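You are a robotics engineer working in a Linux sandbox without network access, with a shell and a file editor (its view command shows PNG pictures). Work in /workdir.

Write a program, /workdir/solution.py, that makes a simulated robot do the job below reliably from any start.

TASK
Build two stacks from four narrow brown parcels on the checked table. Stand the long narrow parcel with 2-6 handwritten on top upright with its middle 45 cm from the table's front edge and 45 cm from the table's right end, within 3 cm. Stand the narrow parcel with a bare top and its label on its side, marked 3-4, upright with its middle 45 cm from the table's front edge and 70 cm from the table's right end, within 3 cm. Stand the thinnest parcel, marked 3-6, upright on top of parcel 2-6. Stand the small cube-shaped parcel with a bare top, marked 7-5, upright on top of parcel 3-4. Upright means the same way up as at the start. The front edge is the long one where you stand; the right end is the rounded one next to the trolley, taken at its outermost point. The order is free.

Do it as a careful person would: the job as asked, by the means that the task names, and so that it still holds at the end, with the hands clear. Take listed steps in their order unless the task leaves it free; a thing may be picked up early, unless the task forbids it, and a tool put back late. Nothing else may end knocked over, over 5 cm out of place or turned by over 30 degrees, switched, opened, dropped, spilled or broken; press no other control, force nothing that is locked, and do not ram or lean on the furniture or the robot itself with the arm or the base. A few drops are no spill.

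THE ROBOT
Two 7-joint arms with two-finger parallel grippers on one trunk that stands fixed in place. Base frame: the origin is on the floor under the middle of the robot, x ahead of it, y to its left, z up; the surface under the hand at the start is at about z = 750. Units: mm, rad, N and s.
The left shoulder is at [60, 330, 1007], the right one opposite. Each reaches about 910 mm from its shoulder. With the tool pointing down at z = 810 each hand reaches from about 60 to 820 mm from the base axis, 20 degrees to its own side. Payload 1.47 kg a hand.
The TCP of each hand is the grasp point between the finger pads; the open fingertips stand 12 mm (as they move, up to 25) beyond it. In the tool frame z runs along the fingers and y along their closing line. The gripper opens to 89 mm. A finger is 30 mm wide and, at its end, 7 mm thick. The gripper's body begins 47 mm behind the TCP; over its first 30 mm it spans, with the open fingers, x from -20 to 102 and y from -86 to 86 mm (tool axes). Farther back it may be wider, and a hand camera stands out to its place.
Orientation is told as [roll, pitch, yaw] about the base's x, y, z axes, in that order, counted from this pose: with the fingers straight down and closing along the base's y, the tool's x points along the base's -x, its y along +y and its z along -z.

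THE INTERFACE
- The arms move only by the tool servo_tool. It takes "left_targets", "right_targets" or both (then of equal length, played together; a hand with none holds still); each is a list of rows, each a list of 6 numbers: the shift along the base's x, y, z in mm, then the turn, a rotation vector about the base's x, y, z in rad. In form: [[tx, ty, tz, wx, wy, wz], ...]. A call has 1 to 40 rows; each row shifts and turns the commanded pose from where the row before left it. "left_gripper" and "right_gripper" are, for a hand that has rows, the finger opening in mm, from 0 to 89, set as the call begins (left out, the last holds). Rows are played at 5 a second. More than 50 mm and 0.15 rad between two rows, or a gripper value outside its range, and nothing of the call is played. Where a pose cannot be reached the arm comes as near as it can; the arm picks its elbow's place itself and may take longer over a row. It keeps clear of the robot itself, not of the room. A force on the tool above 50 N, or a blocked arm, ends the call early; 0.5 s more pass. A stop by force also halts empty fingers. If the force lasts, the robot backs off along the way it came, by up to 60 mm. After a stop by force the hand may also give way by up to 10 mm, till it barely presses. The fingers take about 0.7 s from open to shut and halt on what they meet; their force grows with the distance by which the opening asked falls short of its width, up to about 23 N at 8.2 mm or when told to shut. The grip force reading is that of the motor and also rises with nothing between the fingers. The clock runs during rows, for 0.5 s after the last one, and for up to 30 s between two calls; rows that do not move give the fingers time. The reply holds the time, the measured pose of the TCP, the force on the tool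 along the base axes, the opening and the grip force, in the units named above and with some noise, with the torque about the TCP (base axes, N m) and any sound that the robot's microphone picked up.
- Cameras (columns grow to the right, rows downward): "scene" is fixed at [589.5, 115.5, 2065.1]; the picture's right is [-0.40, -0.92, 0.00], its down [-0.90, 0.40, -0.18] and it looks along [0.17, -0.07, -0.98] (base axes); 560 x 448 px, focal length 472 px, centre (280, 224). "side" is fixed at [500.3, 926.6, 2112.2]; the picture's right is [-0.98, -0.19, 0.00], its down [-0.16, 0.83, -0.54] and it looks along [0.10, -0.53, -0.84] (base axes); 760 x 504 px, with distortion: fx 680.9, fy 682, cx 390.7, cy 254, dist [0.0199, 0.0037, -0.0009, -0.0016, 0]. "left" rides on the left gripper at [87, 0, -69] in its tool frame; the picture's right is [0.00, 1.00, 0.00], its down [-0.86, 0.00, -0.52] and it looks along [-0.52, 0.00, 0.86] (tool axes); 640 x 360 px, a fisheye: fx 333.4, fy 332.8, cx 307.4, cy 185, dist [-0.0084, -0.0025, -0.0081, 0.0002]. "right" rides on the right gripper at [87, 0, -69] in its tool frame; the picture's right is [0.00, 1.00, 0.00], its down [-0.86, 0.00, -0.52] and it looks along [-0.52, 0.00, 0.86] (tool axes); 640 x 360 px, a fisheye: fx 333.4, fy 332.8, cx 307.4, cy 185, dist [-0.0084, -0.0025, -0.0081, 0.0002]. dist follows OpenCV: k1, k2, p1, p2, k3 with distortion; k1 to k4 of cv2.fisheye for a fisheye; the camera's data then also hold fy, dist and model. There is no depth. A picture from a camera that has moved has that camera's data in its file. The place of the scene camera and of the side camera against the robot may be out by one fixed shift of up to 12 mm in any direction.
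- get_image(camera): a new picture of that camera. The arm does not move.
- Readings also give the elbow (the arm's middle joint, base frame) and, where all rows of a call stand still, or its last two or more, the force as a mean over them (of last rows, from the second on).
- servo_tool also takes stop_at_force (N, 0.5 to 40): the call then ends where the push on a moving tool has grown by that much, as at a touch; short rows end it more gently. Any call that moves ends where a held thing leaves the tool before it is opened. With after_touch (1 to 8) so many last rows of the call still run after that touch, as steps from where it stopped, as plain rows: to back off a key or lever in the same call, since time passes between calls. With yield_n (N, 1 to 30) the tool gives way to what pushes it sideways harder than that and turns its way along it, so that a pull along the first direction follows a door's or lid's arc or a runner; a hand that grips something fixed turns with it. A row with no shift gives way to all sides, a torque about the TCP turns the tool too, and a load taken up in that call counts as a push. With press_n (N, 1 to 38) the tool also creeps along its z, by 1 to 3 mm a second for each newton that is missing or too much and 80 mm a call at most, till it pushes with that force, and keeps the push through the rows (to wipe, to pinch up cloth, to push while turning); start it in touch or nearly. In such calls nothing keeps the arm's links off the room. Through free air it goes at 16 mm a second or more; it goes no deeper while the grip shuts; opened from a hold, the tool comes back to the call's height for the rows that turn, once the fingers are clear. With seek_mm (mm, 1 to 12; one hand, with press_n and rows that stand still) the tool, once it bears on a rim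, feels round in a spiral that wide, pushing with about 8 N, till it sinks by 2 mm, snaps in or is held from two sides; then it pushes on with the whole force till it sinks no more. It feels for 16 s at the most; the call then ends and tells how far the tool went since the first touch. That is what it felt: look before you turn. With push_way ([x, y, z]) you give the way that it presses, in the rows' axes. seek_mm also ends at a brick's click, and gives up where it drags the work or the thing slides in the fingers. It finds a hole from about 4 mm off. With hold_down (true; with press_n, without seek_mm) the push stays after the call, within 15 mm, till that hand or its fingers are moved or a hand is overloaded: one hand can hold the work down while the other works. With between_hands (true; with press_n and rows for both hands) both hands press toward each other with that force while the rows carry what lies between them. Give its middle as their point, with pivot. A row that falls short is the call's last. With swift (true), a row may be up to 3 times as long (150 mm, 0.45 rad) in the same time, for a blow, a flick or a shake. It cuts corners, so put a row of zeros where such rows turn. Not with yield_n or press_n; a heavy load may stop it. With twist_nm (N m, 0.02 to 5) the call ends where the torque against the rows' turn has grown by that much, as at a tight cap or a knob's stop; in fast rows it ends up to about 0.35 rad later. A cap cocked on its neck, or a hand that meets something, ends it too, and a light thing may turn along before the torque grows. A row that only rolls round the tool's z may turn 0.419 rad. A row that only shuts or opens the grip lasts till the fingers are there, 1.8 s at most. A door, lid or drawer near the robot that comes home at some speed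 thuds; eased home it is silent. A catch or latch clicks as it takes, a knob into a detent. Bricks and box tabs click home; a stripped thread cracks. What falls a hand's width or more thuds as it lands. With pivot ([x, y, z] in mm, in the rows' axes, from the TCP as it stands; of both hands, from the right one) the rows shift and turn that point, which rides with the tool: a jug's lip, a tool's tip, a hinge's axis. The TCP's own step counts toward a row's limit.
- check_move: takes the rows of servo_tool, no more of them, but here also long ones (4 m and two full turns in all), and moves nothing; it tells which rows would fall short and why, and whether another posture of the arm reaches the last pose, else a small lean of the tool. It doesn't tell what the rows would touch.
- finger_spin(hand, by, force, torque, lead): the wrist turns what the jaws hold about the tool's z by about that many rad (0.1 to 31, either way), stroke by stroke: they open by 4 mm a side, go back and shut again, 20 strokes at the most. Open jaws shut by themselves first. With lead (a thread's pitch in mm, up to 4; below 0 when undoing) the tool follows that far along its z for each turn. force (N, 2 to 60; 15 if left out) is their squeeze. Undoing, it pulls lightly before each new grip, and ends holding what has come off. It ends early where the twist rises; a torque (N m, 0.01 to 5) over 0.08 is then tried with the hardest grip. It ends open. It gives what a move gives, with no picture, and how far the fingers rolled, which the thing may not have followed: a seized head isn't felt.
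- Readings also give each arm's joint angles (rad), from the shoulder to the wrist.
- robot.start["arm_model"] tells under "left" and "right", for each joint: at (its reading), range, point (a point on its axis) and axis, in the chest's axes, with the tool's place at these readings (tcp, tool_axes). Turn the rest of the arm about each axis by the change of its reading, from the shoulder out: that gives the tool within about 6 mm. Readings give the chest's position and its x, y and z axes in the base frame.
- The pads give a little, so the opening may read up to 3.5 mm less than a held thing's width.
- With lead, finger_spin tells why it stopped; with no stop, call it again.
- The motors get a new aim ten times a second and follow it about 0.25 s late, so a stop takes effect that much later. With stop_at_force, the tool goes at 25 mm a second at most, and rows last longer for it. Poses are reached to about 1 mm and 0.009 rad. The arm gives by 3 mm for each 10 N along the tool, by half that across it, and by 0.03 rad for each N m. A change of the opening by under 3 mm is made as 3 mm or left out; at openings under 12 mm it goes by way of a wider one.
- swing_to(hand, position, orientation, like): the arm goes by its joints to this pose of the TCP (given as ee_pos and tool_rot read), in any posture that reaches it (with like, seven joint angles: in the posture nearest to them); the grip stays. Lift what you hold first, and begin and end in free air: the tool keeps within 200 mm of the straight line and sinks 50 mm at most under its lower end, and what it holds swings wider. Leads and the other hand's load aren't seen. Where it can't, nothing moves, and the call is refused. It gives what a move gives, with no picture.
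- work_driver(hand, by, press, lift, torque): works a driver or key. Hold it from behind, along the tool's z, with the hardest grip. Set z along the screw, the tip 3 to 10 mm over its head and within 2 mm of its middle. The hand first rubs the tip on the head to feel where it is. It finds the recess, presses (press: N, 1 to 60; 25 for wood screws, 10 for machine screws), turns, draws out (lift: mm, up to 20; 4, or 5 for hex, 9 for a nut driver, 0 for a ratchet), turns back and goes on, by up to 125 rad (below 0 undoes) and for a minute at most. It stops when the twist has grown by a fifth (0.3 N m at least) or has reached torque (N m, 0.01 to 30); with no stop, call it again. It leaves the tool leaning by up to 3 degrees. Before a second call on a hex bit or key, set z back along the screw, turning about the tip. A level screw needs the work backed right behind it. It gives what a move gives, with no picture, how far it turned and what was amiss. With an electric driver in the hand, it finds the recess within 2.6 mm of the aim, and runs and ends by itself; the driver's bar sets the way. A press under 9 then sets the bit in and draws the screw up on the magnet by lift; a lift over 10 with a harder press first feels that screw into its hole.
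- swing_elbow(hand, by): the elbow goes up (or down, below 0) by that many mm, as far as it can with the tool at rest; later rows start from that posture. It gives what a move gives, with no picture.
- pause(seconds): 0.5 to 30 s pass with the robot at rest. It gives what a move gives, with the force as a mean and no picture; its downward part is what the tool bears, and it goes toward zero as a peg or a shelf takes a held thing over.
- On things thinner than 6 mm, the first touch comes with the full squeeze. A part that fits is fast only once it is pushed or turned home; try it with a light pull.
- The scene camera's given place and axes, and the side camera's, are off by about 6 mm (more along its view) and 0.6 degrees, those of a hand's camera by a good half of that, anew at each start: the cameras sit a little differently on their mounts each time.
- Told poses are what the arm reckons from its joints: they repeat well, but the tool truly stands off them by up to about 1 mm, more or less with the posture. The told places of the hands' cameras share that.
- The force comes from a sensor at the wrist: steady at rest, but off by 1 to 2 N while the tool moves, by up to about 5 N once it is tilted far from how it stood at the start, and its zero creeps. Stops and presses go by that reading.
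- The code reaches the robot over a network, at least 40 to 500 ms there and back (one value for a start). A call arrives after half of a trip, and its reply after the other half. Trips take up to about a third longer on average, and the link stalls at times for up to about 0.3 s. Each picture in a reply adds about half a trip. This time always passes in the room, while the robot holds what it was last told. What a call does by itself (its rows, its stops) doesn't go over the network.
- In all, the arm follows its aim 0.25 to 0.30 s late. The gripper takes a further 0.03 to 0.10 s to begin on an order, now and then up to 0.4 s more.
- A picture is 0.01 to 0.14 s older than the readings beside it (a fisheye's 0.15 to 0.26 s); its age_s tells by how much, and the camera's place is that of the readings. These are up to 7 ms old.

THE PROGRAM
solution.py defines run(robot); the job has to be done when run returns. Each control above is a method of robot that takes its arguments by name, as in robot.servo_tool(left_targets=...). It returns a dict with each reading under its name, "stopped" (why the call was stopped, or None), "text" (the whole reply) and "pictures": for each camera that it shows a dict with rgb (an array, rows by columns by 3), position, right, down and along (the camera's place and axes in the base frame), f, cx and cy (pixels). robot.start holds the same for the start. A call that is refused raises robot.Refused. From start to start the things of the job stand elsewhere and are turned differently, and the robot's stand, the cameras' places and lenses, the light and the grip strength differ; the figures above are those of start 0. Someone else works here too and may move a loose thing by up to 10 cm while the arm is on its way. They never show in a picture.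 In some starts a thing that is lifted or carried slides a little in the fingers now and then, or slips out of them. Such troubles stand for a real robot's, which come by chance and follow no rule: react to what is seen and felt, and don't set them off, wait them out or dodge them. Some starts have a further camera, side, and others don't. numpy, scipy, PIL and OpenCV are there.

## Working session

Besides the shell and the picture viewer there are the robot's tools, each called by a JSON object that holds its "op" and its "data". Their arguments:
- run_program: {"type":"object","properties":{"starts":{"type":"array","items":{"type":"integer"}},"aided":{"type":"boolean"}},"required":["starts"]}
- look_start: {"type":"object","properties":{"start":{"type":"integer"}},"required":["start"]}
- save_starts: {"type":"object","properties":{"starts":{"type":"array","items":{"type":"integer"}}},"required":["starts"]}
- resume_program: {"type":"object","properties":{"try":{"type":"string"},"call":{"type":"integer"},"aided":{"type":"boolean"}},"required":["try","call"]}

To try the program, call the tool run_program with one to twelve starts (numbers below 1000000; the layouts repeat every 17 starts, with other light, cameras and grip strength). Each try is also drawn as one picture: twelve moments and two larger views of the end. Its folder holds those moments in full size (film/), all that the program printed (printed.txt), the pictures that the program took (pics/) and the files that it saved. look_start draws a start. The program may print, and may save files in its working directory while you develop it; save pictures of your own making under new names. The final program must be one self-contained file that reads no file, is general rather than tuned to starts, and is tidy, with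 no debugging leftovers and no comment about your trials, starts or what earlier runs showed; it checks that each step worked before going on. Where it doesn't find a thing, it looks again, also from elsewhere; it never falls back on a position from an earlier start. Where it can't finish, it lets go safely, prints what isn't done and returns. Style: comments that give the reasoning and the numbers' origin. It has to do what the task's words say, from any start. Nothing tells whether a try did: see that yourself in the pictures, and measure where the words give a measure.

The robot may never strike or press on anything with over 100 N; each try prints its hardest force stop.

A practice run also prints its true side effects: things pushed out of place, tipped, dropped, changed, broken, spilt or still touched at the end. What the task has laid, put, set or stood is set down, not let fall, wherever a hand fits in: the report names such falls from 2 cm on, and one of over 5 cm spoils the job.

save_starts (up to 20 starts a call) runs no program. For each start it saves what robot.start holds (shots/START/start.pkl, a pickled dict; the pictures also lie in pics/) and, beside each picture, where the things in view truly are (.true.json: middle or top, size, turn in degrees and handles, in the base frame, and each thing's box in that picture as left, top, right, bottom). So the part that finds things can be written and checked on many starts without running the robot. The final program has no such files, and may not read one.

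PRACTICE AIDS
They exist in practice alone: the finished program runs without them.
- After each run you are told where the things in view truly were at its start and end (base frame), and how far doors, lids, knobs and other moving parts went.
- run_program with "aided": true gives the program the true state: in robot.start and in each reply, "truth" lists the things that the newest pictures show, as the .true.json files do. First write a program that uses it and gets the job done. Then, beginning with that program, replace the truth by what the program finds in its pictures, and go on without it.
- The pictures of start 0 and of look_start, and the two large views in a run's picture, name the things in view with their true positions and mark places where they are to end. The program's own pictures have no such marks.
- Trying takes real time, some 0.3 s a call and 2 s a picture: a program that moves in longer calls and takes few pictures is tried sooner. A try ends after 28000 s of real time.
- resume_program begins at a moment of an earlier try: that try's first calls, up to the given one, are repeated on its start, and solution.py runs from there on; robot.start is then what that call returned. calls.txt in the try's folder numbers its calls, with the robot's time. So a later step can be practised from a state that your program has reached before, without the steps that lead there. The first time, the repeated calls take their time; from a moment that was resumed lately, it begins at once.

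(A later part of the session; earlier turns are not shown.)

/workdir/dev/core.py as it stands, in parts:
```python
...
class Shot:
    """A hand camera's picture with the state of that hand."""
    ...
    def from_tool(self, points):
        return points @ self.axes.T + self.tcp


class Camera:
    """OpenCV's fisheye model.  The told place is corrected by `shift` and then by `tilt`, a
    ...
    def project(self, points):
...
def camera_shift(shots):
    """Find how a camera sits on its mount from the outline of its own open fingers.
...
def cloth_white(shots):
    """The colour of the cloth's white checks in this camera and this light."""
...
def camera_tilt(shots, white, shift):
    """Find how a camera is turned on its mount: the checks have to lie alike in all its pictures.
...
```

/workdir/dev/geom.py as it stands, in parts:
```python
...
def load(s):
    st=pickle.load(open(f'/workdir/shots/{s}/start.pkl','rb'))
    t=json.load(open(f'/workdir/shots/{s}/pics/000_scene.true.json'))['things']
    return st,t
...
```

View /workdir/runs/025_start2001/film.png

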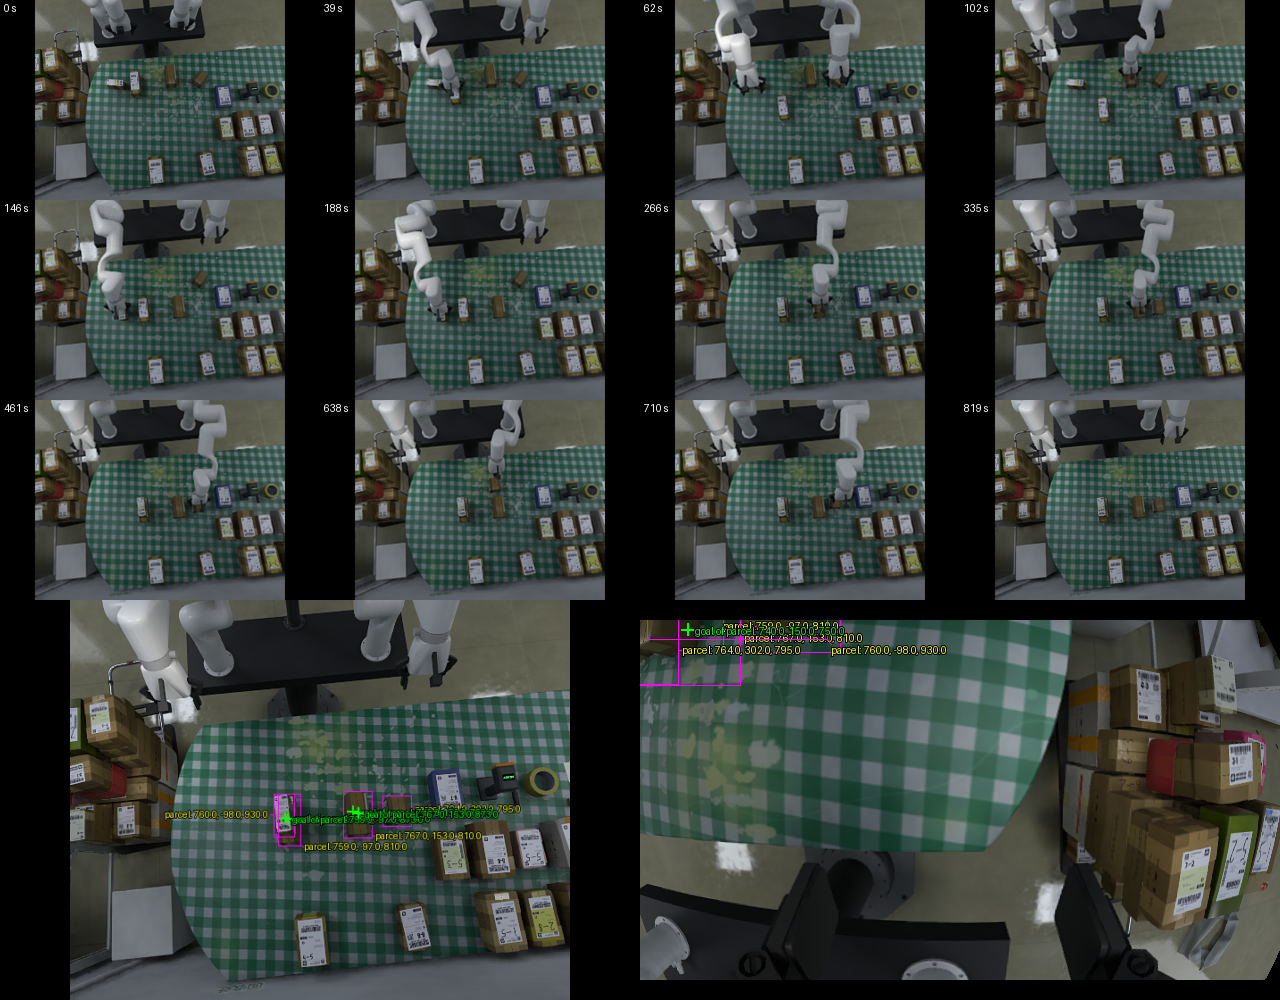

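```bash
cd /workdir && ls runs/025_start2001 && ls runs/025_start2001/pics | wc -l && cat runs/025_start2001/printed.txt && head -c 1500 runs/025_start2001/calls.txt; cat dev/debug.py
```

```text
calls.txt
film
film.png
pics
printed.txt
solution.py
362
Looking again: parcel 2-6 isn't where it was expected
Looking again: parcel 2-6 isn't where it was expected
Parcel 3-6 has slid in the fingers; setting it down for a new grip
Looking again: stopped in row 5 (right hand): the held thing left the tool; the commanded pose is now the measured one
Looking again: stopped in row 7 (left hand): the held thing left the tool; the commanded pose is now the measured one
Looking again: parcel 7-5 isn't where it was expected
Looking again: stopped in row 8 (left hand): the held thing left the tool; the commanded pose is now the measured one
Parcel 7-5 has slid in the fingers; setting it down for a new grip
Looking again: stopped in row 8 (left hand): the held thing left the tool; the commanded pose is now the measured one
Looking again: stopped in row 4 (left hand): the held thing left the tool; the commanded pose is now the measured one
Looking again: stopped in row 6 (left hand): the held thing left the tool; the commanded pose is now the measured one
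Looking again: stopped in row 9 (left hand): the held thing left the tool; the commanded pose is now the measured one
Not seen in place: parcel 3-4, 7-5
1 6.0 s servo_tool
2 6.3 s get_image
3 7.9 s swing_to
4 8.3 s get_image
5 10.7 s servo_tool
6 11.1 s get_image
7 11.6 s get_image
8 18.5 s check_move
9 22.1 s servo_tool
10 22.4 s get_image
11 25.5 s servo_tool
12 25.9 s get_image
13 26.4 s get_image
14 28.8 s servo_tool
15 29.2 s get_image
16 29.7 s get_image
17 34.1 s check_move
18 37.3 s servo_tool
19 37.6 s get_image
20 39.4 s servo_tool
21 43.0 s servo_tool
22 44.9 s servo_tool
23 45.2 s get_image
24 47.0 s servo_tool
25 47.3 s get_image
26 50.2 s servo_tool
27 51.5 s servo_tool
28 53.0 s servo_tool
29 55.1 s servo_tool
30 55.5 s get_image
31 58.9 s servo_tool
32 59.3 s get_image
33 59.7 s get_image
34 62.2 s servo_tool
35 62.5 s get_image
36 63.0 s get_image
37 67.6 s check_move
38 71.0 s servo_tool
39 71.3 s get_image
40 73.0 s servo_tool
41 76.5 s servo_tool
42 78.2 s servo_tool
43 78.6 s get_image
44 80.2 s servo_tool
45 80.6 s get_image
46 82.0 s servo_tool
47 84.4 s servo_tool
48 85.9 s servo_tool
49 88.4 s servo_tool
50 88.8 s get_image
51 89.3 s check_move
52 93.7 s servo_tool
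53 94.1 s get_image
54 95.6 s servo_tool
55 95.9 s get_image
56 97.6 s servo_tool
57 102.0 s servo_tool
58 103.8 s servo_tool
59 104.1 s get_image
60 106.6 s servo_tool
61 106.9 s get_image
62 110.6 s servo_tool
63 112.9 s servo_tool
64 114.5 s servo_tool
65 116.8 s servo_tool
66 117.2 s get_image
67 117.8 s check_move
68 122.1 s servo_tool
69 122.4 s get_image
70 124.1 s servo_tool
71 127.6 s servo_tool
72 129.5 s servo_tool
73 129.8 s get

# ======================= development only =======================
import pickle as _pickle, time as _time, traceback as _tb
_LOG=[]; _TXT=[]
def _d(*a): _TXT.append(' '.join(str(x) for x in a))
def _b(b): return f"({b.x:.1f},{b.y:.1f},{b.z:.1f},{np.degrees(b.yaw):.1f} f{b.fit:.2f} h{b.size[2]:.0f})"
_NOM={'2-6':(170,70,120),'3-4':(149,79,120),'3-6':(122,48,120),'7-5':(94,81,90)}
_TR={}
def _note(r):
    for t in r.get('truth') or []:
        for k,v in _NOM.items():
            if t['name']=='parcel' and sorted(t['size'])==sorted(v): _TR[k]=t
def _t(n):
    t=_TR.get(n)
    return f"true {t['centre'][:2]} z{t['foot_top_z'][0]} yaw{t['yaw']} tilt{t['tilt']}" if t else ''
class _Rec:
    def __init__(s,robot):
        s.r=robot; s.start=dict(robot.start)
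        if 'left' not in (s.start.get('pictures') or {}): s.start['pictures']={h:robot.get_image(camera=h)['pictures'][h] for h in SIDE}
        _LOG.append(('start',{},s.start)); _note(robot.start); s.Refused=robot.Refused
    def __getattr__(s,n):
        f=getattr(s.r,n)
        def call(**kw):
            r=f(**kw); _LOG.append((n,kw,r)); _note(r)
            if n=='servo_tool':
                hs=[h for h in('left','right') if h+'_targets' in kw]
                _d(f"  #{len(_LOG)-1} {r['clock']:.1f}",*[f"{h[0]} n{len(kw[h+'_targets'])} {r[h+'_ee_pos']} F{r[h+'_force']} w{r[h+'_width']}" for h in hs],(r['stopped'] or '')[:90],*[f'{k}={v}' for k,v in r.items() if 'sound' in k or 'heard' in k])
            if n=='swing_to': _d('  SWING',kw['hand'],r['clock'],r[kw['hand']+'_joint angles'],r['stopped'])
            if n=='check_move' and 'short' in r['text']: _d('  CHECK',r['text'][:200])
            return r
        return call
def _wrap(cls,name,after):
    f=getattr(cls,name)
    def g(self,*a,**k):
        t=_time.process_time()
        try: r=f(self,*a,**k)
        except Trouble as e: _d('TROUBLE in',name,e); raise
        after(self,a,r,_time.process_time()-t); return r
    setattr(cls,name,g)
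def _sv(s,a,r,t):
    s0=s; s=s.scene
    _d(f'SURVEY cpu{t:.1f} corner',s.table.corner.round(1),round(s.table.yaw,4),'clutter',s.clutter.n,{h:c[1].round(1).tolist()+(c[2]*1000).round().tolist() for h,c in s0.calibration.items()})
    for n in SIZES: _d('   ',n,_b(s.parcels[n]) if n in s.parcels else None,_t(n))
_wrap(Job,'survey',_sv)
_wrap(Job,'look_at',lambda s,a,r,t:_d('LOOK',a[1],_b(r),_t(a[1])))
_rh=find_hanging
def find_hanging(box,view,others):
    r=_rh(box,view,others); n=[k for k in SIZES if SIZES[k]==box.size][0]
    _d('INHAND',n,f'slide {box.z-r.z:.1f}',_b(r),_t(n)); return r
_wrap(Job,'take',lambda s,a,r,t:_d('GRIPPED',a[0].name,_b(r[1]),_t(a[0].name)))
_sl=hangs_as_before
def hangs_as_before(v,v0,box):
    r=_sl(v,v0,box); n=[k for k in SIZES if SIZES[k]==box.size][0]
    _d('LABEL',n,r,_b(box),_t(n)); return r
for _n in('carry','set_down'): _wrap(Job,_n,lambda *a:None)
_wrap(Scene,'next_move',lambda s,a,r,t:_d(f'PLAN cpu{t:.1f}',r and (r.name,r.grasp.hand,f'lean{np.degrees(r.grasp.lean):.0f} d{r.grasp.depth:.0f} o{r.grasp.opening} a{r.grasp.ahead:.0f}',[[np.round(p[:3]).astype(int).tolist() for p in l] for l in r.legs])))
_run=run
def run(robot):
    try: _run(_Rec(robot))
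    except Exception: _d(_tb.format_exc()); raise
    finally:
        _pickle.dump(_LOG,open('log.pkl','wb')); open('debug.txt','w').write('\n'.join(_TXT)+'\n')
```

```bash
cd /workdir && cp dev/core.py dev/core_v5.py && cat dev/core.py dev/debug.py > solution.py && awk '{printf "%s:%s:%s ", $1,$2,substr($4,1,3)}' runs/025_start2001/calls.txt | fold -w 220 | tail -32
```

```text
1:6.0:ser 2:6.3:get 3:7.9:swi 4:8.3:get 5:10.7:ser 6:11.1:get 7:11.6:get 8:18.5:che 9:22.1:ser 10:22.4:get 11:25.5:ser 12:25.9:get 13:26.4:get 14:28.8:ser 15:29.2:get 16:29.7:get 17:34.1:che 18:37.3:ser 19:37.6:get 20:39
.4:ser 21:43.0:ser 22:44.9:ser 23:45.2:get 24:47.0:ser 25:47.3:get 26:50.2:ser 27:51.5:ser 28:53.0:ser 29:55.1:ser 30:55.5:get 31:58.9:ser 32:59.3:get 33:59.7:get 34:62.2:ser 35:62.5:get 36:63.0:get 37:67.6:che 38:71.0:s
er 39:71.3:get 40:73.0:ser 41:76.5:ser 42:78.2:ser 43:78.6:get 44:80.2:ser 45:80.6:get 46:82.0:ser 47:84.4:ser 48:85.9:ser 49:88.4:ser 50:88.8:get 51:89.3:che 52:93.7:ser 53:94.1:get 54:95.6:ser 55:95.9:get 56:97.6:ser 5
7:102.0:ser 58:103.8:ser 59:104.1:get 60:106.6:ser 61:106.9:get 62:110.6:ser 63:112.9:ser 64:114.5:ser 65:116.8:ser 66:117.2:get 67:117.8:che 68:122.1:ser 69:122.4:get 70:124.1:ser 71:127.6:ser 72:129.5:ser 73:129.8:get 
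74:131.5:ser 75:131.9:get 76:136.9:ser 77:137.3:get 78:138.7:ser 79:140.2:ser 80:142.3:ser 81:142.6:get 82:143.2:che 83:146.2:ser 84:146.5:get 85:148.3:ser 86:151.8:ser 87:153.7:ser 88:154.0:get 89:155.7:ser 90:156.0:get
 91:157.5:ser 92:157.8:get 93:159.7:ser 94:161.2:ser 95:164.5:ser 96:165.8:swi 97:166.2:get 98:168.8:swi 99:169.1:get 100:171.6:ser 101:171.9:get 102:172.4:get 103:177.3:che 104:180.5:ser 105:180.8:get 106:182.3:ser 107:
182.6:get 108:184.3:ser 109:187.8:ser 110:189.7:ser 111:190.0:get 112:191.7:ser 113:192.1:get 114:193.5:ser 115:193.8:get 116:196.3:ser 117:196.7:get 118:199.6:ser 119:201.8:ser 120:203.2:ser 121:205.6:ser 122:205.9:get 
123:206.5:che 124:210.4:ser 125:210.7:get 126:212.2:ser 127:212.6:get 128:214.3:ser 129:217.8:ser 130:219.4:ser 131:219.8:get 132:221.5:ser 133:221.8:get 134:224.2:ser 135:225.7:ser 136:229.0:ser 137:229.3:get 138:229.8:
get 139:232.3:ser 140:232.6:get 141:233.1:get 142:238.2:che 143:241.8:ser 144:242.2:get 145:243.7:ser 146:244.1:get 147:245.8:ser 148:247.7:ser 149:249.2:ser 150:252.7:ser 151:254.3:ser 152:254.7:get 153:256.4:ser 154:25
6.7:get 155:259.4:ser 156:259.8:get 157:263.9:ser 158:266.1:ser 159:267.6:ser 160:269.9:ser 161:270.2:get 162:273.3:ser 163:274.8:swi 164:275.1:get 165:275.6:get 166:278.1:ser 167:278.4:get 168:278.9:get 169:284.1:che 17
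0:287.3:ser 171:287.6:get 172:289.3:ser 173:291.1:ser 174:292.6:ser 175:296.1:ser 176:297.8:ser 177:298.1:get 178:299.8:ser 179:300.1:get 180:303.0:ser 181:306.0:ser 182:307.4:ser 183:309.1:ser 184:311.0:ser 185:311.4:ge
t 186:315.1:ser 187:315.4:get 188:315.9:get 189:318.4:ser 190:318.7:get 191:319.2:get 192:324.5:che 193:327.9:ser 194:328.2:get 195:329.7:ser 196:330.1:get 197:331.8:ser 198:335.2:ser 199:337.2:ser 200:337.5:get 201:339.
2:ser 202:339.5:get 203:341.0:ser 204:343.3:ser 205:344.8:ser 206:347.1:ser 207:347.4:get 208:348.0:che 209:351.9:ser 210:352.2:get 211:353.7:ser 212:354.1:get 213:355.6:ser 214:355.9:get 215:357.6:ser 216:361.1:ser 217:
363.3:ser 218:363.6:get 219:365.4:ser 220:365.7:get 221:368.4:ser 222:368.7:get 223:371.6:ser 224:373.7:ser 225:375.2:ser 226:377.5:ser 227:377.8:get 228:380.9:ser 229:381.2:get 230:381.7:get 231:384.2:ser 232:384.6:get 
233:385.1:get 234:390.9:che 235:394.1:ser 236:394.4:get 237:396.1:ser 238:399.6:ser 239:401.3:ser 240:401.6:get 241:403.3:ser 242:403.7:get 243:406.7:ser 244:409.3:ser 245:410.8:ser 246:414.7:ser 247:415.0:get 248:416.5:
swi 249:416.8:get 250:419.4:ser 251:419.7:get 252:420.3:get 253:426.4:che 254:429.7:ser 255:430.0:get 256:431.5:ser 257:431.9:get 258:433.6:ser 259:437.1:ser 260:438.8:ser 261:439.1:get 262:440.9:ser 263:441.2:get 264:44
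2.7:ser 265:445.1:ser 266:446.6:ser 267:448.8:ser 268:449.2:get 269:449.7:che 270:453.4:ser 271:453.8:get 272:455.5:ser 273:455.8:get 274:457.5:ser 275:461.0:ser 276:463.2:ser 277:463.6:get 278:466.0:ser 279:466.3:get 28
0:467.9:ser 281:469.4:ser 282:471.4:ser 283:471.7:get 284:472.3:che 285:475.4:ser 286:475.7:get 287:477.4:ser 288:480.9:ser 289:482.8:ser 290:483.1:get 291:484.8:ser 292:485.2:get 293:488.1:ser 294:489.5:ser 295:492.8:se
r 296:493.2:get 297:493.7:get 298:496.2:ser 299:496.5:get 300:497.0:get 301:502.9:che 302:506.2:ser 303:506.5:get 304:508.0:ser 305:508.3:get 306:510.0:ser 307:513.5:ser 308:515.8:ser 309:516.1:get 310:517.8:ser 311:518.
2:get 312:520.9:ser 313:521.2:get 314:523.1:ser 315:525.4:ser 316:528.7:ser 317:529.0:get 318:529.6:get 319:532.0:ser 320:532.4:get 321:532.9:get 322:538.6:che 323:539.1:che 324:539.7:che 325:541.1:che 326:544.9:ser 327:
545.2:get 328:547.0:ser 329:550.6:ser 330:552.5:ser 331:552.8:get 332:554.5:ser 333:554.8:get 334:559.3:ser 335:561.6:ser 336:563.4:ser 337:565.7:ser 338:566.0:get 339:566.6:che 340:567.1:che 341:567.8:che 342:571.9:ser 
343:572.2:get 344:574.0:ser 345:574.4:get 346:576.0:ser 347:579.5:ser 348:581.7:ser 349:582.1:get 350:583.8:ser 351:584.2:get 352:589.2:ser 353:591.5:ser 354:593.0:ser 355:595.3:ser 356:595.9:get 357:596.5:che 358:600.4:
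ser 359:600.7:get 360:602.4:ser 361:605.9:ser 362:608.1:ser 363:608.5:get 364:610.1:ser 365:610.5:get 366:614.5:ser 367:617.0:ser 368:618.5:ser 369:620.8:ser 370:621.1:get 371:621.7:che 372:625.6:ser 373:625.9:get 374:62
7.6:ser 375:631.4:ser 376:633.4:ser 377:633.8:get 378:635.5:ser 379:635.8:get 380:638.0:ser 381:639.6:ser 382:642.2:ser 383:643.7:swi 384:644.1:get 385:644.6:get 386:647.0:ser 387:647.4:get 388:647.9:get 389:652.6:che 39
0:656.0:ser 391:656.3:get 392:658.0:ser 393:658.3:get 394:660.0:ser 395:663.5:ser 396:665.2:ser 397:665.5:get 398:667.2:ser 399:667.6:get 400:670.2:ser 401:670.6:get 402:673.6:ser 403:675.9:ser 404:677.3:ser 405:679.6:se
r 406:680.0:get 407:683.1:ser 408:683.4:get 409:683.9:get 410:686.4:ser 411:686.7:get 412:687.2:get 413:692.5:che 414:695.6:ser 415:696.0:get 416:697.6:ser 417:701.3:ser 418:703.0:ser 419:703.3:get 420:705.0:ser 421:705.
4:get 422:708.2:ser 423:709.7:ser 424:713.1:ser 425:713.4:get 426:715.0:swi 427:715.3:get 428:717.8:ser 429:718.1:get 430:718.6:get 431:723.8:che 432:727.1:ser 433:727.5:get 434:729.2:ser 435:729.5:get 436:731.2:ser 437:
734.7:ser 438:736.4:ser 439:736.8:get 440:738.5:ser 441:738.8:get 442:740.3:ser 443:742.6:ser 444:744.3:ser 445:746.6:ser 446:747.0:get 447:747.6:che 448:751.1:ser 449:751.4:get 450:753.0:ser 451:753.3:get 452:755.0:ser 
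453:758.6:ser 454:760.8:ser 455:761.2:get 456:762.9:ser 457:763.2:get 458:765.9:ser 459:766.2:get 460:769.0:ser 461:771.4:ser 462:772.9:ser 463:775.2:ser 464:775.5:get 465:778.6:ser 466:779.0:get 467:779.5:get 468:781.9:
ser 469:782.3:get 470:782.8:get 471:789.0:che 472:792.0:ser 473:792.4:get 474:794.1:ser 475:797.5:ser 476:799.2:ser 477:799.6:get 478:801.3:ser 479:801.6:get 480:804.7:ser 481:807.2:ser 482:810.4:ser 483:812.0:ser 484:81
4.3:ser 485:814.7:get 486:819.0:ser 
```

{"op": "run_program", "data": {"starts": [2001], "aided": true}}

```text
start 2001: the program ran to its end; ended at 783 s after 459 calls; force stops 0; side effects: none; picture: runs/026_start2001/film.png
truly, at the start (base frame, mm): parcel middle [559.0, -140.0, 810.0], turned -90.0 degrees; sorting table top [910.0, 60.0, 750.0], turned -90.0 degrees; parcel middle [527.0, 123.0, 810.0], turned -90.0 degrees; parcel middle [548.0, -281.0, 810.0], turned -101.0 degrees; parcel middle [569.0, 344.0, 795.0], turned 46.0 degrees
truly, at the end (base frame, mm): parcel middle [759.0, -97.0, 810.0], turned -90.0 degrees; sorting table top [910.0, 60.0, 750.0], turned -90.0 degrees; parcel middle [769.0, 153.0, 810.0], turned -91.0 degrees; parcel middle [761.0, -98.0, 930.0], turned 180.0 degrees; parcel middle [762.0, 302.0, 795.0], turned 90.0 degrees
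truly, parts that move: scanner trigger slides from 0 (shut) to 5 (open) mm: -0 at the start, -0 to -0 on the way, -0 at the end
Parcel 3-6 has slid in the fingers; setting it down for a new grip
Looking again: stopped in row 5 (right hand): the held thing left the tool; the commanded pose is now the measured one
Looking again: stopped in row 5 (right hand): the held thing left the tool; the commanded pose is now the measured one
Looking again: stopped in row 5 (left hand): the held thing left the tool; the commanded pose is now the measured one
Parcel 7-5 has slid in the fingers; setting it down for a new grip
Parcel 7-5 has slid in the fingers; setting it down for a new grip
Not seen in place: parcel 3-4, 7-5
```

```bash
cd /workdir && grep -v "^  #" runs/026_start2001/debug.txt | cut -c1-210 | sed -n 1,140p
```

```text
  SWING right 7.9 [0.417, -0.113, -0.093, 1.752, -0.127, 1.173, 0.354] None
SURVEY cpu6.4 corner [ 330.5 -545.9] -0.003 clutter 3177 {'left': [-1.1, 6.0, -3.8, 13.0, -12.0, -8.0], 'right': [1.0, 0.5, -6.5, 2.0, 4.0, 0.0]}
    2-6 (560.0,-140.4,750.0,0.3 f1.40 h120) true [559.0, -140.0] z750.0 yaw-90.0 tilt0
    3-4 (526.2,121.6,750.0,-0.6 f1.12 h120) true [527.0, 123.0] z750.0 yaw-90.0 tilt0
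    3-6 (548.2,-280.0,750.0,79.2 f1.06 h120) true [548.0, -281.0] z750.0 yaw-101.0 tilt0
    7-5 (566.2,344.2,750.0,134.2 f1.22 h90) true [569.0, 344.0] z750.0 yaw46.0 tilt0
PLAN cpu0.1 ('2-6', 'right', 'lean20 d32 o89.0 a0', [[[760, -97, 866]]])
LOOK 2-6 (560.0,-140.4,750.0,-0.0 f1.60 h120) true [559.0, -140.0] z750.0 yaw-90.0 tilt0
GRIPPED 2-6 (560.0,-140.9,747.1,-0.3 f1.41 h120) true [559.0, -141.0] z750.0 yaw-90.0 tilt0
LABEL 2-6 True (560.0,-140.9,747.1,-0.3 f1.41 h120) true [559.0, -141.0] z776.0 yaw-90.0 tilt0
LOOK 2-6 (760.7,-97.7,750.0,-0.5 f1.62 h120) true [759.0, -97.0] z750.0 yaw-90.0 tilt0
PLAN cpu0.1 ('3-4', 'left', 'lean20 d32 o89.0 a0', [[[761, 153, 866]]])
LOOK 3-4 (521.5,118.2,750.0,0.3 f1.16 h120) true [527.0, 123.0] z750.0 yaw-90.0 tilt0
LOOK 3-4 (521.8,117.7,750.0,0.2 f1.12 h120) true [527.0, 123.0] z750.0 yaw-90.0 tilt0
GRIPPED 3-4 (521.9,111.1,752.1,2.0 f1.03 h120) true [528.0, 120.0] z750.0 yaw-90.0 tilt0
LABEL 3-4 True (521.9,111.1,752.1,2.0 f1.03 h120) true [528.0, 119.0] z774.0 yaw-90.0 tilt0
LOOK 3-4 (760.4,148.9,750.0,-0.6 f1.04 h120) true [765.0, 153.0] z750.0 yaw-90.0 tilt0
PLAN cpu0.0 ('3-6', 'right', 'lean20 d32 o89.0 a0', [[[759, -248, 866]], [[759, -248, 986]], [[761, -98, 986]]])
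LOOK 3-6 (549.6,-281.6,750.0,78.4 f1.25 h120) true [548.0, -281.0] z750.0 yaw-101.0 tilt0
GRIPPED 3-6 (551.7,-282.0,748.2,79.9 f1.41 h120) true [549.0, -281.0] z750.0 yaw-101.0 tilt0
LABEL 3-6 True (551.7,-282.0,748.2,79.9 f1.41 h120) true [549.0, -281.0] z778.0 yaw-101.0 tilt0
LABEL 3-6 False (551.7,-282.0,748.2,79.9 f1.41 h120) true [752.0, -247.0] z750.0 yaw179.0 tilt0
INHAND 3-6 slide 30.2 (752.1,-249.9,746.0,1.0 f0.72 h120) true [752.0, -247.0] z750.0 yaw179.0 tilt0
LOOK 3-6 (753.4,-247.3,750.0,-1.2 f1.43 h120) true [752.0, -247.0] z750.0 yaw179.0 tilt0
PLAN cpu0.0 ('3-6', 'right', 'lean20 d32 o89.0 a0', [[[759, -248, 866]], [[759, -248, 986]], [[761, -98, 986]]])
LOOK 3-6 (753.4,-247.3,750.0,-0.9 f1.39 h120) true [752.0, -247.0] z750.0 yaw179.0 tilt0
GRIPPED 3-6 (753.4,-247.4,748.4,-1.5 f1.46 h120) true [752.0, -247.0] z750.0 yaw179.0 tilt0
LABEL 3-6 True (753.4,-247.4,748.4,-1.5 f1.46 h120) true [752.0, -247.0] z777.0 yaw179.0 tilt0
LABEL 3-6 True (753.4,-247.4,748.4,-1.5 f1.46 h120) true [758.0, -248.0] z777.0 yaw179.0 tilt0
TROUBLE in carry stopped in row 5 (right hand): the held thing left the tool; the commanded pose is now the measured one
  SWING right 119.5 [0.323, -0.11, -0.005, 1.749, -0.119, 1.176, 0.349] None
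SURVEY cpu4.7 corner [ 330.5 -545.9] -0.003 clutter 3106 {'left': [-1.1, 6.0, -3.8, 13.0, -12.0, -8.0], 'right': [1.0, 0.5, -6.5, 2.0, 4.0, 0.0]}
    2-6 (760.7,-97.7,750.0,-0.5 f1.62 h120) true [759.0, -97.0] z750.0 yaw-90.0 tilt0
    3-4 (760.4,148.9,750.0,-0.6 f1.04 h120) true [765.0, 153.0] z750.0 yaw-90.0 tilt0
    3-6 (786.8,-248.0,750.0,-1.1 f1.41 h120) true [786.0, -248.0] z750.0 yaw179.0 tilt0
    7-5 (566.2,344.2,750.0,134.2 f1.22 h90) true [569.0, 344.0] z750.0 yaw46.0 tilt0
PLAN cpu0.0 ('3-6', 'right', 'lean20 d32 o89.0 a0', [[[759, -248, 866]], [[759, -248, 986]], [[761, -98, 986]]])
LOOK 3-6 (787.5,-248.9,750.0,-1.5 f1.40 h120) true [786.0, -248.0] z750.0 yaw179.0 tilt0
GRIPPED 3-6 (787.5,-248.5,748.4,-2.1 f1.36 h120) true [786.0, -249.0] z750.0 yaw179.0 tilt0
LABEL 3-6 True (787.5,-248.5,748.4,-2.1 f1.36 h120) true [786.0, -249.0] z778.0 yaw179.0 tilt0
LABEL 3-6 True (787.5,-248.5,748.4,-2.1 f1.36 h120) true [758.0, -247.0] z778.0 yaw179.0 tilt0
LABEL 3-6 True (787.5,-248.5,748.4,-2.1 f1.36 h120) true [758.0, -247.0] z898.0 yaw179.0 tilt0
LOOK 2-6 (760.7,-99.9,750.0,-0.2 f1.44 h120) true [759.0, -97.0] z750.0 yaw-90.0 tilt0
TROUBLE in carry stopped in row 5 (right hand): the held thing left the tool; the commanded pose is now the measured one
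  SWING left 154.4 [0.218, -0.115, 0.091, 1.759, -0.098, 1.157, 0.332] None
SURVEY cpu4.6 corner [ 330.5 -545.9] -0.003 clutter 3106 {'left': [-1.1, 6.0, -3.8, 13.0, -12.0, -8.0], 'right': [1.0, 0.5, -6.5, 2.0, 4.0, 0.0]}
    2-6 (760.7,-97.7,750.0,-0.5 f1.62 h120) true [759.0, -97.0] z750.0 yaw-90.0 tilt0
    3-4 (760.4,148.9,750.0,-0.6 f1.04 h120) true [765.0, 153.0] z750.0 yaw-90.0 tilt0
    3-6 (758.9,-203.7,750.0,-0.5 f1.50 h120) true [759.0, -204.0] z750.0 yaw180.0 tilt0
    7-5 (566.2,344.2,750.0,134.2 f1.22 h90) true [569.0, 344.0] z750.0 yaw46.0 tilt0
PLAN cpu0.0 ('3-6', 'right', 'lean20 d28 o89.0 a0', [[[760, -238, 870]], [[760, -238, 990]], [[761, -98, 990]]])
LOOK 3-6 (760.2,-204.2,750.0,-0.5 f1.43 h120) true [759.0, -204.0] z750.0 yaw180.0 tilt0
GRIPPED 3-6 (760.2,-204.7,748.8,-0.1 f1.35 h120) true [759.0, -204.0] z750.0 yaw180.0 tilt0
LABEL 3-6 True (760.2,-204.7,748.8,-0.1 f1.35 h120) true [760.0, -204.0] z778.0 yaw180.0 tilt0
LABEL 3-6 True (760.2,-204.7,748.8,-0.1 f1.35 h120) true [759.0, -238.0] z771.0 yaw180.0 tilt2
LABEL 3-6 True (760.2,-204.7,748.8,-0.1 f1.35 h120) true [759.0, -238.0] z892.0 yaw180.0 tilt1
LOOK 2-6 (760.7,-99.8,750.0,-0.2 f1.45 h120) true [759.0, -97.0] z750.0 yaw-90.0 tilt0
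LOOK 3-6 (762.8,-97.7,870.0,-0.9 f1.54 h120) true [761.0, -98.0] z870.0 yaw180.0 tilt0
PLAN cpu0.0 ('7-5', 'left', 'lean20 d32 o89.0 a0', [[[566, 344, 956]], [[760, 149, 956]]])
LOOK 7-5 (559.5,346.1,750.0,-43.6 f1.14 h90) true [569.0, 344.0] z750.0 yaw46.0 tilt0
LOOK 7-5 (560.5,345.2,750.0,-44.2 f1.04 h90) true [569.0, 344.0] z750.0 yaw46.0 tilt0
GRIPPED 7-5 (557.3,341.9,750.0,-43.1 f1.06 h90) true [567.0, 340.0] z750.0 yaw47.0 tilt0
LABEL 7-5 True (557.3,341.9,750.0,-43.1 f1.06 h90) true [567.0, 339.0] z775.0 yaw47.0 tilt0
LABEL 7-5 True (557.3,341.9,750.0,-43.1 f1.06 h90) true [572.0, 338.0] z894.0 yaw46.0 tilt1
LOOK 7-5 (762.2,145.4,870.0,0.5 f1.41 h90) true [770.0, 150.0] z870.0 yaw90.0 tilt0
PLAN cpu0.0 None
  SWING left 225.2 [0.325, -0.113, -0.007, 1.752, -0.119, 1.171, 0.349] None
SURVEY cpu7.1 corner [ 330.5 -545.9] -0.003 clutter 2684 {'left': [-1.1, 6.0, -3.8, 13.0, -12.0, -8.0], 'right': [1.0, 0.5, -6.5, 2.0, 4.0, 0.0]}
    2-6 (760.7,-97.7,750.0,-0.5 f1.62 h120) true [759.0, -97.0] z750.0 yaw-90.0 tilt0
    3-4 (765.5,153.9,750.0,1.9 f1.22 h120) true [765.0, 153.0] z750.0 yaw-90.0 tilt0
    3-6 (762.8,-97.7,870.0,-0.9 f1.54 h120) true [761.0, -98.0] z870.0 yaw180.0 tilt0
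    7-5 (762.2,145.4,870.0,0.5 f1.41 h90) true [770.0, 150.0] z870.0 yaw90.0 tilt0
PLAN cpu0.1 ('7-5', 'left', 'lean20 d32 o89.0 a0', [[[753, 303, 956]]])
LOOK 7-5 (760.2,144.5,870.0,0.2 f1.11 h90) true [770.0, 150.0] z870.0 yaw90.0 tilt0
GRIPPED 7-5 (760.2,143.3,870.4,-3.1 f0.78 h90) true [771.0, 146.0] z869.0 yaw90.0 tilt0
LABEL 7-5 True (760.2,143.3,870.4,-3.1 f0.78 h90) true [771.0, 144.0] z892.0 yaw90.0 tilt0
LOOK 7-5 (757.8,298.1,750.0,-0.9 f1.22 h90) true [764.0, 302.0] z750.0 yaw89.0 tilt0
PLAN cpu0.0 ('3-4', 'left', 'lean20 d32 o89.0 a0', [[[761, 153, 866]]])
LOOK 3-4 (760.1,148.1,750.0,0.4 f1.06 h120) true [765.0, 153.0] z750.0 yaw-90.0 tilt0
LOOK 3-4 (759.7,148.4,750.0,0.6 f0.98 h120) true [765.0, 153.0] z750.0 yaw-90.0 tilt0
GRIPPED 3-4 (759.8,141.8,752.9,1.0 f1.53 h120) true [766.0, 149.0] z750.0 yaw-90.0 tilt0
LABEL 3-4 True (759.8,141.8,752.9,1.0 f1.53 h120) true [766.0, 149.0] z773.0 yaw-90.0 tilt0
LOOK 3-4 (762.3,148.4,750.0,-0.6 f1.04 h120) true [767.0, 153.0] z750.0 yaw-91.0 tilt0
PLAN cpu0.0 ('7-5', 'left', 'lean20 d32 o89.0 a0', [[[758, 298, 956]], [[762, 148, 956]]])
LOOK 7-5 (754.8,297.7,750.0,-0.9 f1.29 h90) true [764.0, 302.0] z750.0 yaw89.0 tilt0
LOOK 7-5 (754.1,297.7,750.0,-0.9 f1.19 h90) true [764.0, 302.0] z750.0 yaw89.0 tilt0
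GRIPPED 7-5 (754.1,297.4,749.6,-6.0 f0.66 h90) true [765.0, 298.0] z750.0 yaw90.0 tilt0
LABEL 7-5 True (754.1,297.4,749.6,-6.0 f0.66 h90) true [765.0, 298.0] z775.0 yaw90.0 tilt0
LABEL 7-5 True (754.1,297.4,749.6,-6.0 f0.66 h90) true [768.0, 298.0] z894.0 yaw90.0 tilt0
LOOK 3-4 (762.7,145.8,750.0,-1.9 f1.03 h120) true [767.0, 153.0] z750.0 yaw-91.0 tilt0
LOOK 7-5 (765.3,143.3,870.0,0.5 f1.48 h90) true [774.0, 147.0] z870.0 yaw90.0 tilt0
PLAN cpu0.0 None
SURVEY cpu6.9 corner [ 330.5 -545.9] -0.003 clutter 2925 {'left': [-1.1, 6.0, -3.8, 13.0, -12.0, -8.0], 'right': [1.0, 0.5, -6.5, 2.0, 4.0, 0.0]}
    2-6 (760.7,-97.7,750.0,-0.5 f1.62 h120) true [759.0, -97.0] z750.0 yaw-90.0 tilt0
    3-4 (767.9,154.0,750.0,2.0 f1.22 h120) true [767.0, 153.0] z750.0 yaw-91.0 tilt0
    3-6 (762.8,-97.7,870.0,-0.9 f1.54 h120) true [761.0, -98.0] z870.0 yaw180.0 tilt0
    7-5 (765.3,143.3,870.0,0.5 f1.48 h90) true [774.0, 147.0] z870.0 yaw90.0 tilt0
PLAN cpu0.1 ('7-5', 'left', 'lean20 d32 o89.0 a0', [[[753, 303, 956]]])
LOOK 7-5 (764.0,142.4,870.0,0.5 f1.33 h90) true [774.0, 147.0] z870.0 yaw90.0 tilt0
GRIPPED 7-5 (764.0,141.1,869.6,-3.1 f0.71 h90) true [775.0, 143.0] z869.0 yaw91.0 tilt0
LABEL 7-5 True (764.0,141.1,869.6,-3.1 f0.71 h90) true [775.0, 142.0] z894.0 yaw91.0 tilt0
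LOOK 7-5 (756.5,298.1,750.0,-0.5 f1.22 h90) true [763.0, 302.0] z750.0 yaw90.0 tilt0
PLAN cpu0.0 ('3-4', 'left', 'lean20 d32 o89.0 a0', [[[761, 153, 866]]])
LOOK 3-4 (762.1,148.0,750.0,0.2 f1.04 h120) true [767.0, 153.0] z750.0 yaw-91.0 tilt0
LOOK 3-4 (762.1,148.0,750.0,-0.2 f0.97 h120) true [767.0, 153.0] z750.0 yaw-91.0 tilt0
GRIPPED 3-4 (762.1,141.8,752.5,0.5 f1.48 h120) true [769.0, 149.0] z750.0 yaw-90.0 tilt0
LABEL 3-4 True (762.1,141.8,752.5,0.5 f1.48 h120) true [768.0, 149.0] z772.0 yaw-90.0 tilt0
LOOK 3-4 (761.8,148.4,750.0,-0.2 f1.04 h120) true [767.0, 153.0] z750.0 yaw-90.0 tilt0
PLAN cpu0.0 ('7-5', 'left', 'lean20 d32 o89.0 a0', [[[757, 298, 956]], [[762, 148, 956]]])
LOOK 7-5 (754.9,297.3,750.0,-0.5 f1.32 h90) true [763.0, 302.0] z750.0 yaw90.0 tilt0
GRIPPED 7-5 (754.9,295.6,750.4,-2.5 f0.95 h90) true [765.0, 297.0] z750.0 yaw91.0 tilt0
LABEL 7-5 True (754.9,295.6,750.4,-2.5 f0.95 h90) true [764.0, 297.0] z775.0 yaw91.0 tilt0
LABEL 7-5 True (754.9,295.6,750.4,-2.5 f0.95 h90) true [766.0, 298.0] z894.0 yaw91.0 tilt0
LOOK 3-4 (762.3,145.4,750.0,-2.1 f1.04 h120) true [767.0, 153.0] z750.0 yaw-90.0 tilt0
LOOK 7-5 (764.1,143.7,870.0,0.9 f1.51 h90) true [772.0, 148.0] z870.0 yaw91.0 tilt0
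PLAN cpu0.0 None
SURVEY cpu7.0 corner [ 330.5 -545.9] -0.003 clutter 2953 {'left': [-1.1, 6.0, -3.8, 13.0, -12.0, -8.0], 'right': [1.0, 0.5, -6.5, 2.0, 4.0, 0.0]}
    2-6 (760.7,-97.7,750.0,-0.5 f1.62 h120) true [759.0, -97.0] z750.0 yaw-90.0 tilt0
    3-4 (767.1,153.7,750.0,1.8 f1.22 h120) true [767.0, 153.0] z750.0 yaw-90.0 tilt0
    3-6 (762.8,-97.7,870.0,-0.9 f1.54 h120) true [761.0, -98.0] z870.0 yaw180.0 tilt0
    7-5 (764.1,143.7,870.0,0.9 f1.51 h90) true [772.0, 148.0] z870.0 yaw91.0 tilt0
PLAN cpu0.1 ('7-5', 'left', 'lean20 d32 o89.0 a0', [[[753, 303, 956]]])
LOOK 7-5 (763.2,143.3,870.0,0.5 f1.33 h90) true [772.0, 148.0] z870.0 yaw91.0 tilt0
GRIPPED 7-5 (763.2,143.3,869.1,-3.1 f0.76 h90) true [774.0, 146.0] z869.0 yaw91.0 tilt0
LABEL 7-5 True (763.2,143.3,869.1,-3.1 f0.76 h90) true [774.0, 145.0] z892.0 yaw91.0 tilt0
LOOK 7-5 (756.0,297.2,750.0,-0.8 f1.27 h90) true [763.0, 301.0] z750.0 yaw90.0 tilt0
PLAN cpu0.0 ('3-4', 'left', 'lean20 d32 o89.0 a0', [[[761, 153, 866]]])
LOOK 3-4 (762.1,147.6,750.0,0.3 f1.04 h120) true [767.0, 152.0] z750.0 yaw-91.0 tilt0
LOOK 3-4 (761.2,147.6,750.0,0.5 f0.97 h120) true [767.0, 152.0] z750.0 yaw-91.0 tilt0
GRIPPED 3-4 (761.2,140.9,753.4,0.1 f1.61 h120) true [768.0, 148.0] z750.0 yaw-90.0 tilt0
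LABEL 3-4 True (761.2,140.9,753.4,0.1 f1.61 h120) true [767.0, 148.0] z774.0 yaw-90.0 tilt0
LOOK 3-4 (762.7,148.9,750.0,-0.6 f1.06 h120) true [767.0, 154.0] z750.0 yaw-91.0 tilt0
PLAN cpu0.0 ('7-5', 'left', 'lean20 d32 o89.0 a0', [[[756, 297, 956]], [[763, 149, 956]]])
LOOK 7-5 (753.9,296.8,750.0,-0.5 f1.37 h90) true [763.0, 301.0] z750.0 yaw90.0 tilt0
GRIPPED 7-5 (753.9,295.6,749.1,-4.5 f0.73 h90) true [765.0, 297.0] z750.0 yaw90.0 tilt0
LABEL 7-5 True (753.9,295.6,749.1,-4.5 f0.73 h90) true [764.0, 296.0] z774.0 yaw90.0 tilt0
LABEL 7-5 True (753.9,295.6,749.1,-4.5 f0.73 h90) true [766.0, 296.0] z894.0 yaw90.0 tilt0
LOOK 3-4 (763.2,146.7,750.0,-2.2 f1.01 h120) true [767.0, 154.0] z750.0 yaw-91.0 tilt0
TROUBLE in carry stopped in row 5 (left hand): the held thing left the tool; the commanded pose is now the measured one
SURVEY cpu6.2 corner [ 330.5 -545.9] -0.003 clutter 2747 {'left': [-1.1, 6.0, -3.8, 13.0, -12.0, -8.0], 'right': [1.0, 0.5, -6.5, 2.0, 4.0, 0.0]}
```

```bash
cd /workdir && ls dev && cat > dev/c1.py <<'E'
import sys,pickle,numpy as np,cv2
sys.path.insert(0,'dev')
import core as C
run=sys.argv[1]; hand=sys.argv[2]
L=pickle.load(open(run+'/log.pkl','rb'))
def frame(r,h):
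    t=C.Rotation.from_euler('xyz',r[h+'_tool_rot']).as_matrix()
    return np.array(r[h+'_ee_pos'],float),t@C.TOOL_AT_ZERO
shots=[];last=None
for n,kw,r in L:
    if hand+'_ee_pos' in r: last=r
    if n=='start' or (n=='get_image' and kw['camera']==hand):
        shots.append(C.Shot(r['pictures'][hand],*frame(last,hand),last[hand+'_width']))
every=shots[:3]
sh=C.camera_shift(every); w=C.cloth_white(every[1:]); t=C.camera_tilt(every,w,sh)
print(sh,t,w)
light=np.max([s.picture['rgb'].max(2) for s in every],0)
ims=[s.picture['rgb'].copy() for s in every]+[np.dstack([np.clip(light*2.0,0,255).astype(np.uint8)]*3)]
s=every[-1]
finger=np.array([[15,8.5,-20],[15,7,10.5],[15,0,10.5],[-15,0,10.5],[-15,0,-15]])
for cam,col in((C.Camera(s),(255,0,0)),(C.Camera(s,sh),(0,255,0))):
    for side in(-1,1):
        c=s.from_tool((finger+[0,s.opening/2,0])*[1,side,1])
        p=cam.project(np.concatenate([np.linspace(a,b,10) for a,b in zip(c,c[1:])]))
        ims[3]=np.ascontiguousarray(ims[3]); cv2.polylines(ims[3],[p.round().astype(np.int32)],False,col,1)
out=np.vstack([np.hstack(ims[:2]),np.hstack(ims[2:])])
cv2.imwrite('/tmp/c1.png',out[...,::-1])
E
python3 dev/c1.py runs/026_start2001 left
```

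```text
aided1.py
core.py
core_v1.py
core_v2.py
core_v3.py
core_v4.py
core_v5.py
debug.py
events.py
geom.py
ih.py
inhand.py
pl.py
pl2.py
pl3.py
pl4.py
rp.py
sheet.py
t1.py
t10.py
t11.py
t12.py
t13.py
t14.py
t15.py
t16.py
t17.py
t2.py
t20.py
t21.py
t22.py
t23.py
t24.py
t25.py
t26.py
t27.py
t3.py
t30.py
t4.py
t5.py
t6.py
t7.py
t8.py
t9.py
tb.py
vision.py
[-1.125  6.    -3.75 ] [ 0.013 -0.012 -0.008] [ 97.499954 112.07573  122.29527 ]
```

View /tmp/c1.png

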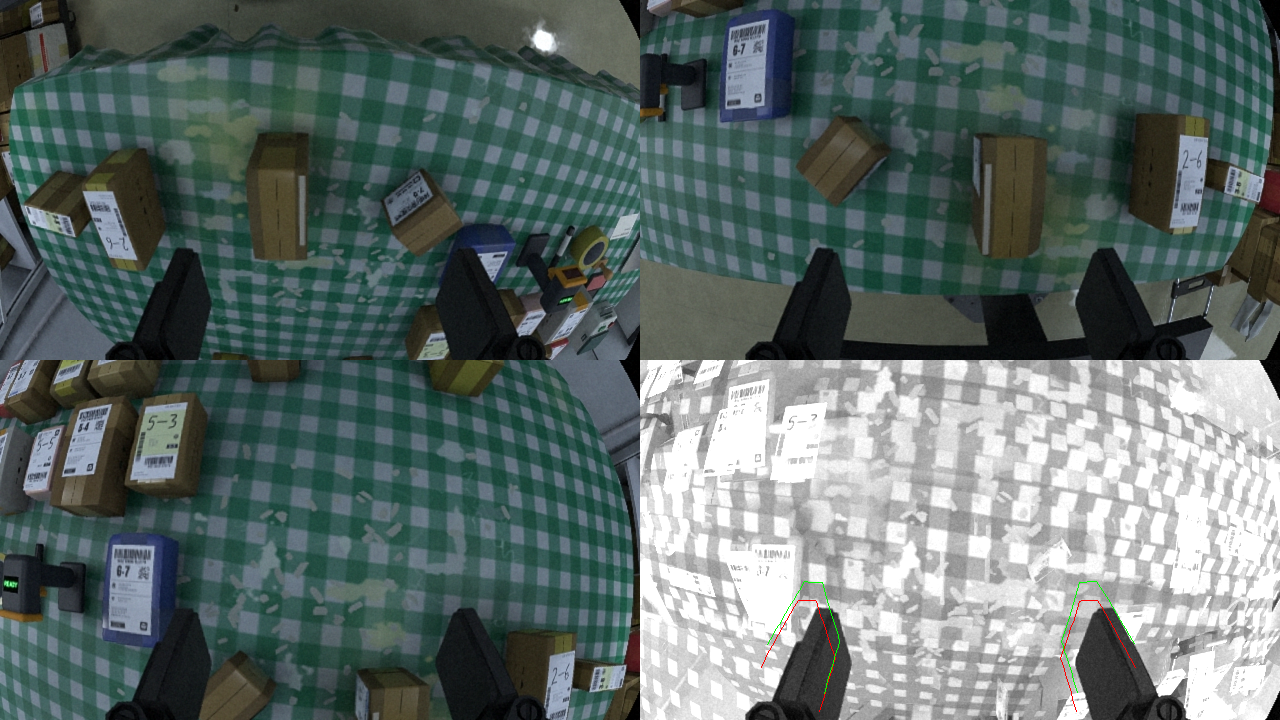

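```bash
cd /workdir && ls runs/025_start2001/pics | grep png | tr '\n' ' ' | fold -w 220; ls -d runs/*/log.pkl | wc -l; df -h /workdir | tail -1
```

```text
000_left.png 000_right.png 000_scene.png 000_side.png 003_left.png 005_right.png 007_left.png 009_right.png 013_right.png 016_left.png 017_right.png 019_left.png 020_right.png 024_right.png 030_right.png 032_right.png 03
8_right.png 041_left.png 042_right.png 045_left.png 046_right.png 050_right.png 056_right.png 058_right.png 064_right.png 068_left.png 070_left.png 075_left.png 077_left.png 084_left.png 087_right.png 092_right.png 095_r
ight.png 097_right.png 102_right.png 106_right.png 110_right.png 113_right.png 115_right.png 121_left.png 123_right.png 125_left.png 126_right.png 130_right.png 132_right.png 137_right.png 139_right.png 141_right.png 143
_right.png 149_right.png 153_left.png 155_left.png 159_left.png 161_left.png 166_left.png 167_right.png 169_left.png 170_right.png 174_left.png 176_left.png 183_left.png 185_left.png 187_left.png 193_left.png 196_left.pn
g 197_right.png 199_left.png 200_right.png 204_left.png 210_left.png 213_left.png 219_left.png 221_left.png 222_right.png 225_left.png 226_right.png 229_left.png 231_left.png 236_left.png 238_left.png 243_left.png 246_le
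ft.png 249_left.png 251_left.png 255_left.png 257_left.png 259_left.png 265_left.png 267_left.png 268_right.png 270_left.png 271_right.png 275_left.png 279_left.png 281_left.png 286_left.png 289_right.png 291_left.png 29
2_right.png 295_left.png 297_left.png 302_left.png 304_left.png 309_left.png 312_left.png 314_left.png 319_left.png 321_left.png 325_left.png 328_left.png 332_left.png 334_left.png 339_left.png 340_right.png 342_left.png
 343_right.png 346_left.png 348_left.png 353_left.png 355_left.png 357_left.png 361_left.png 362_right.png 364_left.png 365_right.png 372_left.png 376_left.png 378_left.png 383_left.png 388_left.png 391_left.png 395_left
.png 397_left.png 402_left.png 405_left.png 410_left.png 412_left.png 417_left.png 420_left.png 424_left.png 426_left.png 432_left.png 433_right.png 435_left.png 436_right.png 439_left.png 441_left.png 445_left.png 447_l
eft.png 449_left.png 455_left.png 457_left.png 458_right.png 460_left.png 461_right.png 464_left.png 468_left.png 470_left.png 475_left.png 477_right.png 479_left.png 480_right.png 483_left.png 485_left.png 489_left.png 
491_left.png 496_left.png 500_left.png 502_left.png 506_left.png 508_left.png 510_left.png 515_left.png 517_left.png 518_right.png 520_left.png 521_right.png 525_left.png 529_left.png 531_left.png 537_left.png 128
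/dev/vda        252G  8.1G   74G  10% /
```

```bash
cd /workdir && cat > /tmp/sh.py <<'E'
import sys,cv2,numpy as np,json
d=sys.argv[1]; ims=[]
for n in sys.argv[2:]:
    im=cv2.imread(f'{d}/pics/{n}.png'); im=cv2.resize(np.clip(im*1.4,0,255).astype(np.uint8),(480,270))
    j=json.load(open(f'{d}/pics/{n}.json'))
    cv2.putText(im,n+' '+str(np.round(j['position']).astype(int).tolist()),(5,18),0,0.55,(0,255,255),2); ims.append(im)
while len(ims)%3: ims.append(ims[0]*0)
cv2.imwrite('/tmp/s.png',np.vstack([np.hstack(ims[i:i+3]) for i in range(0,len(ims),3)]))
E
python3 /tmp/sh.py runs/025_start2001 193_left 196_left 199_left 204_left 210_left 213_left 219_left 221_left 225_left
```

```text
(no output)
```

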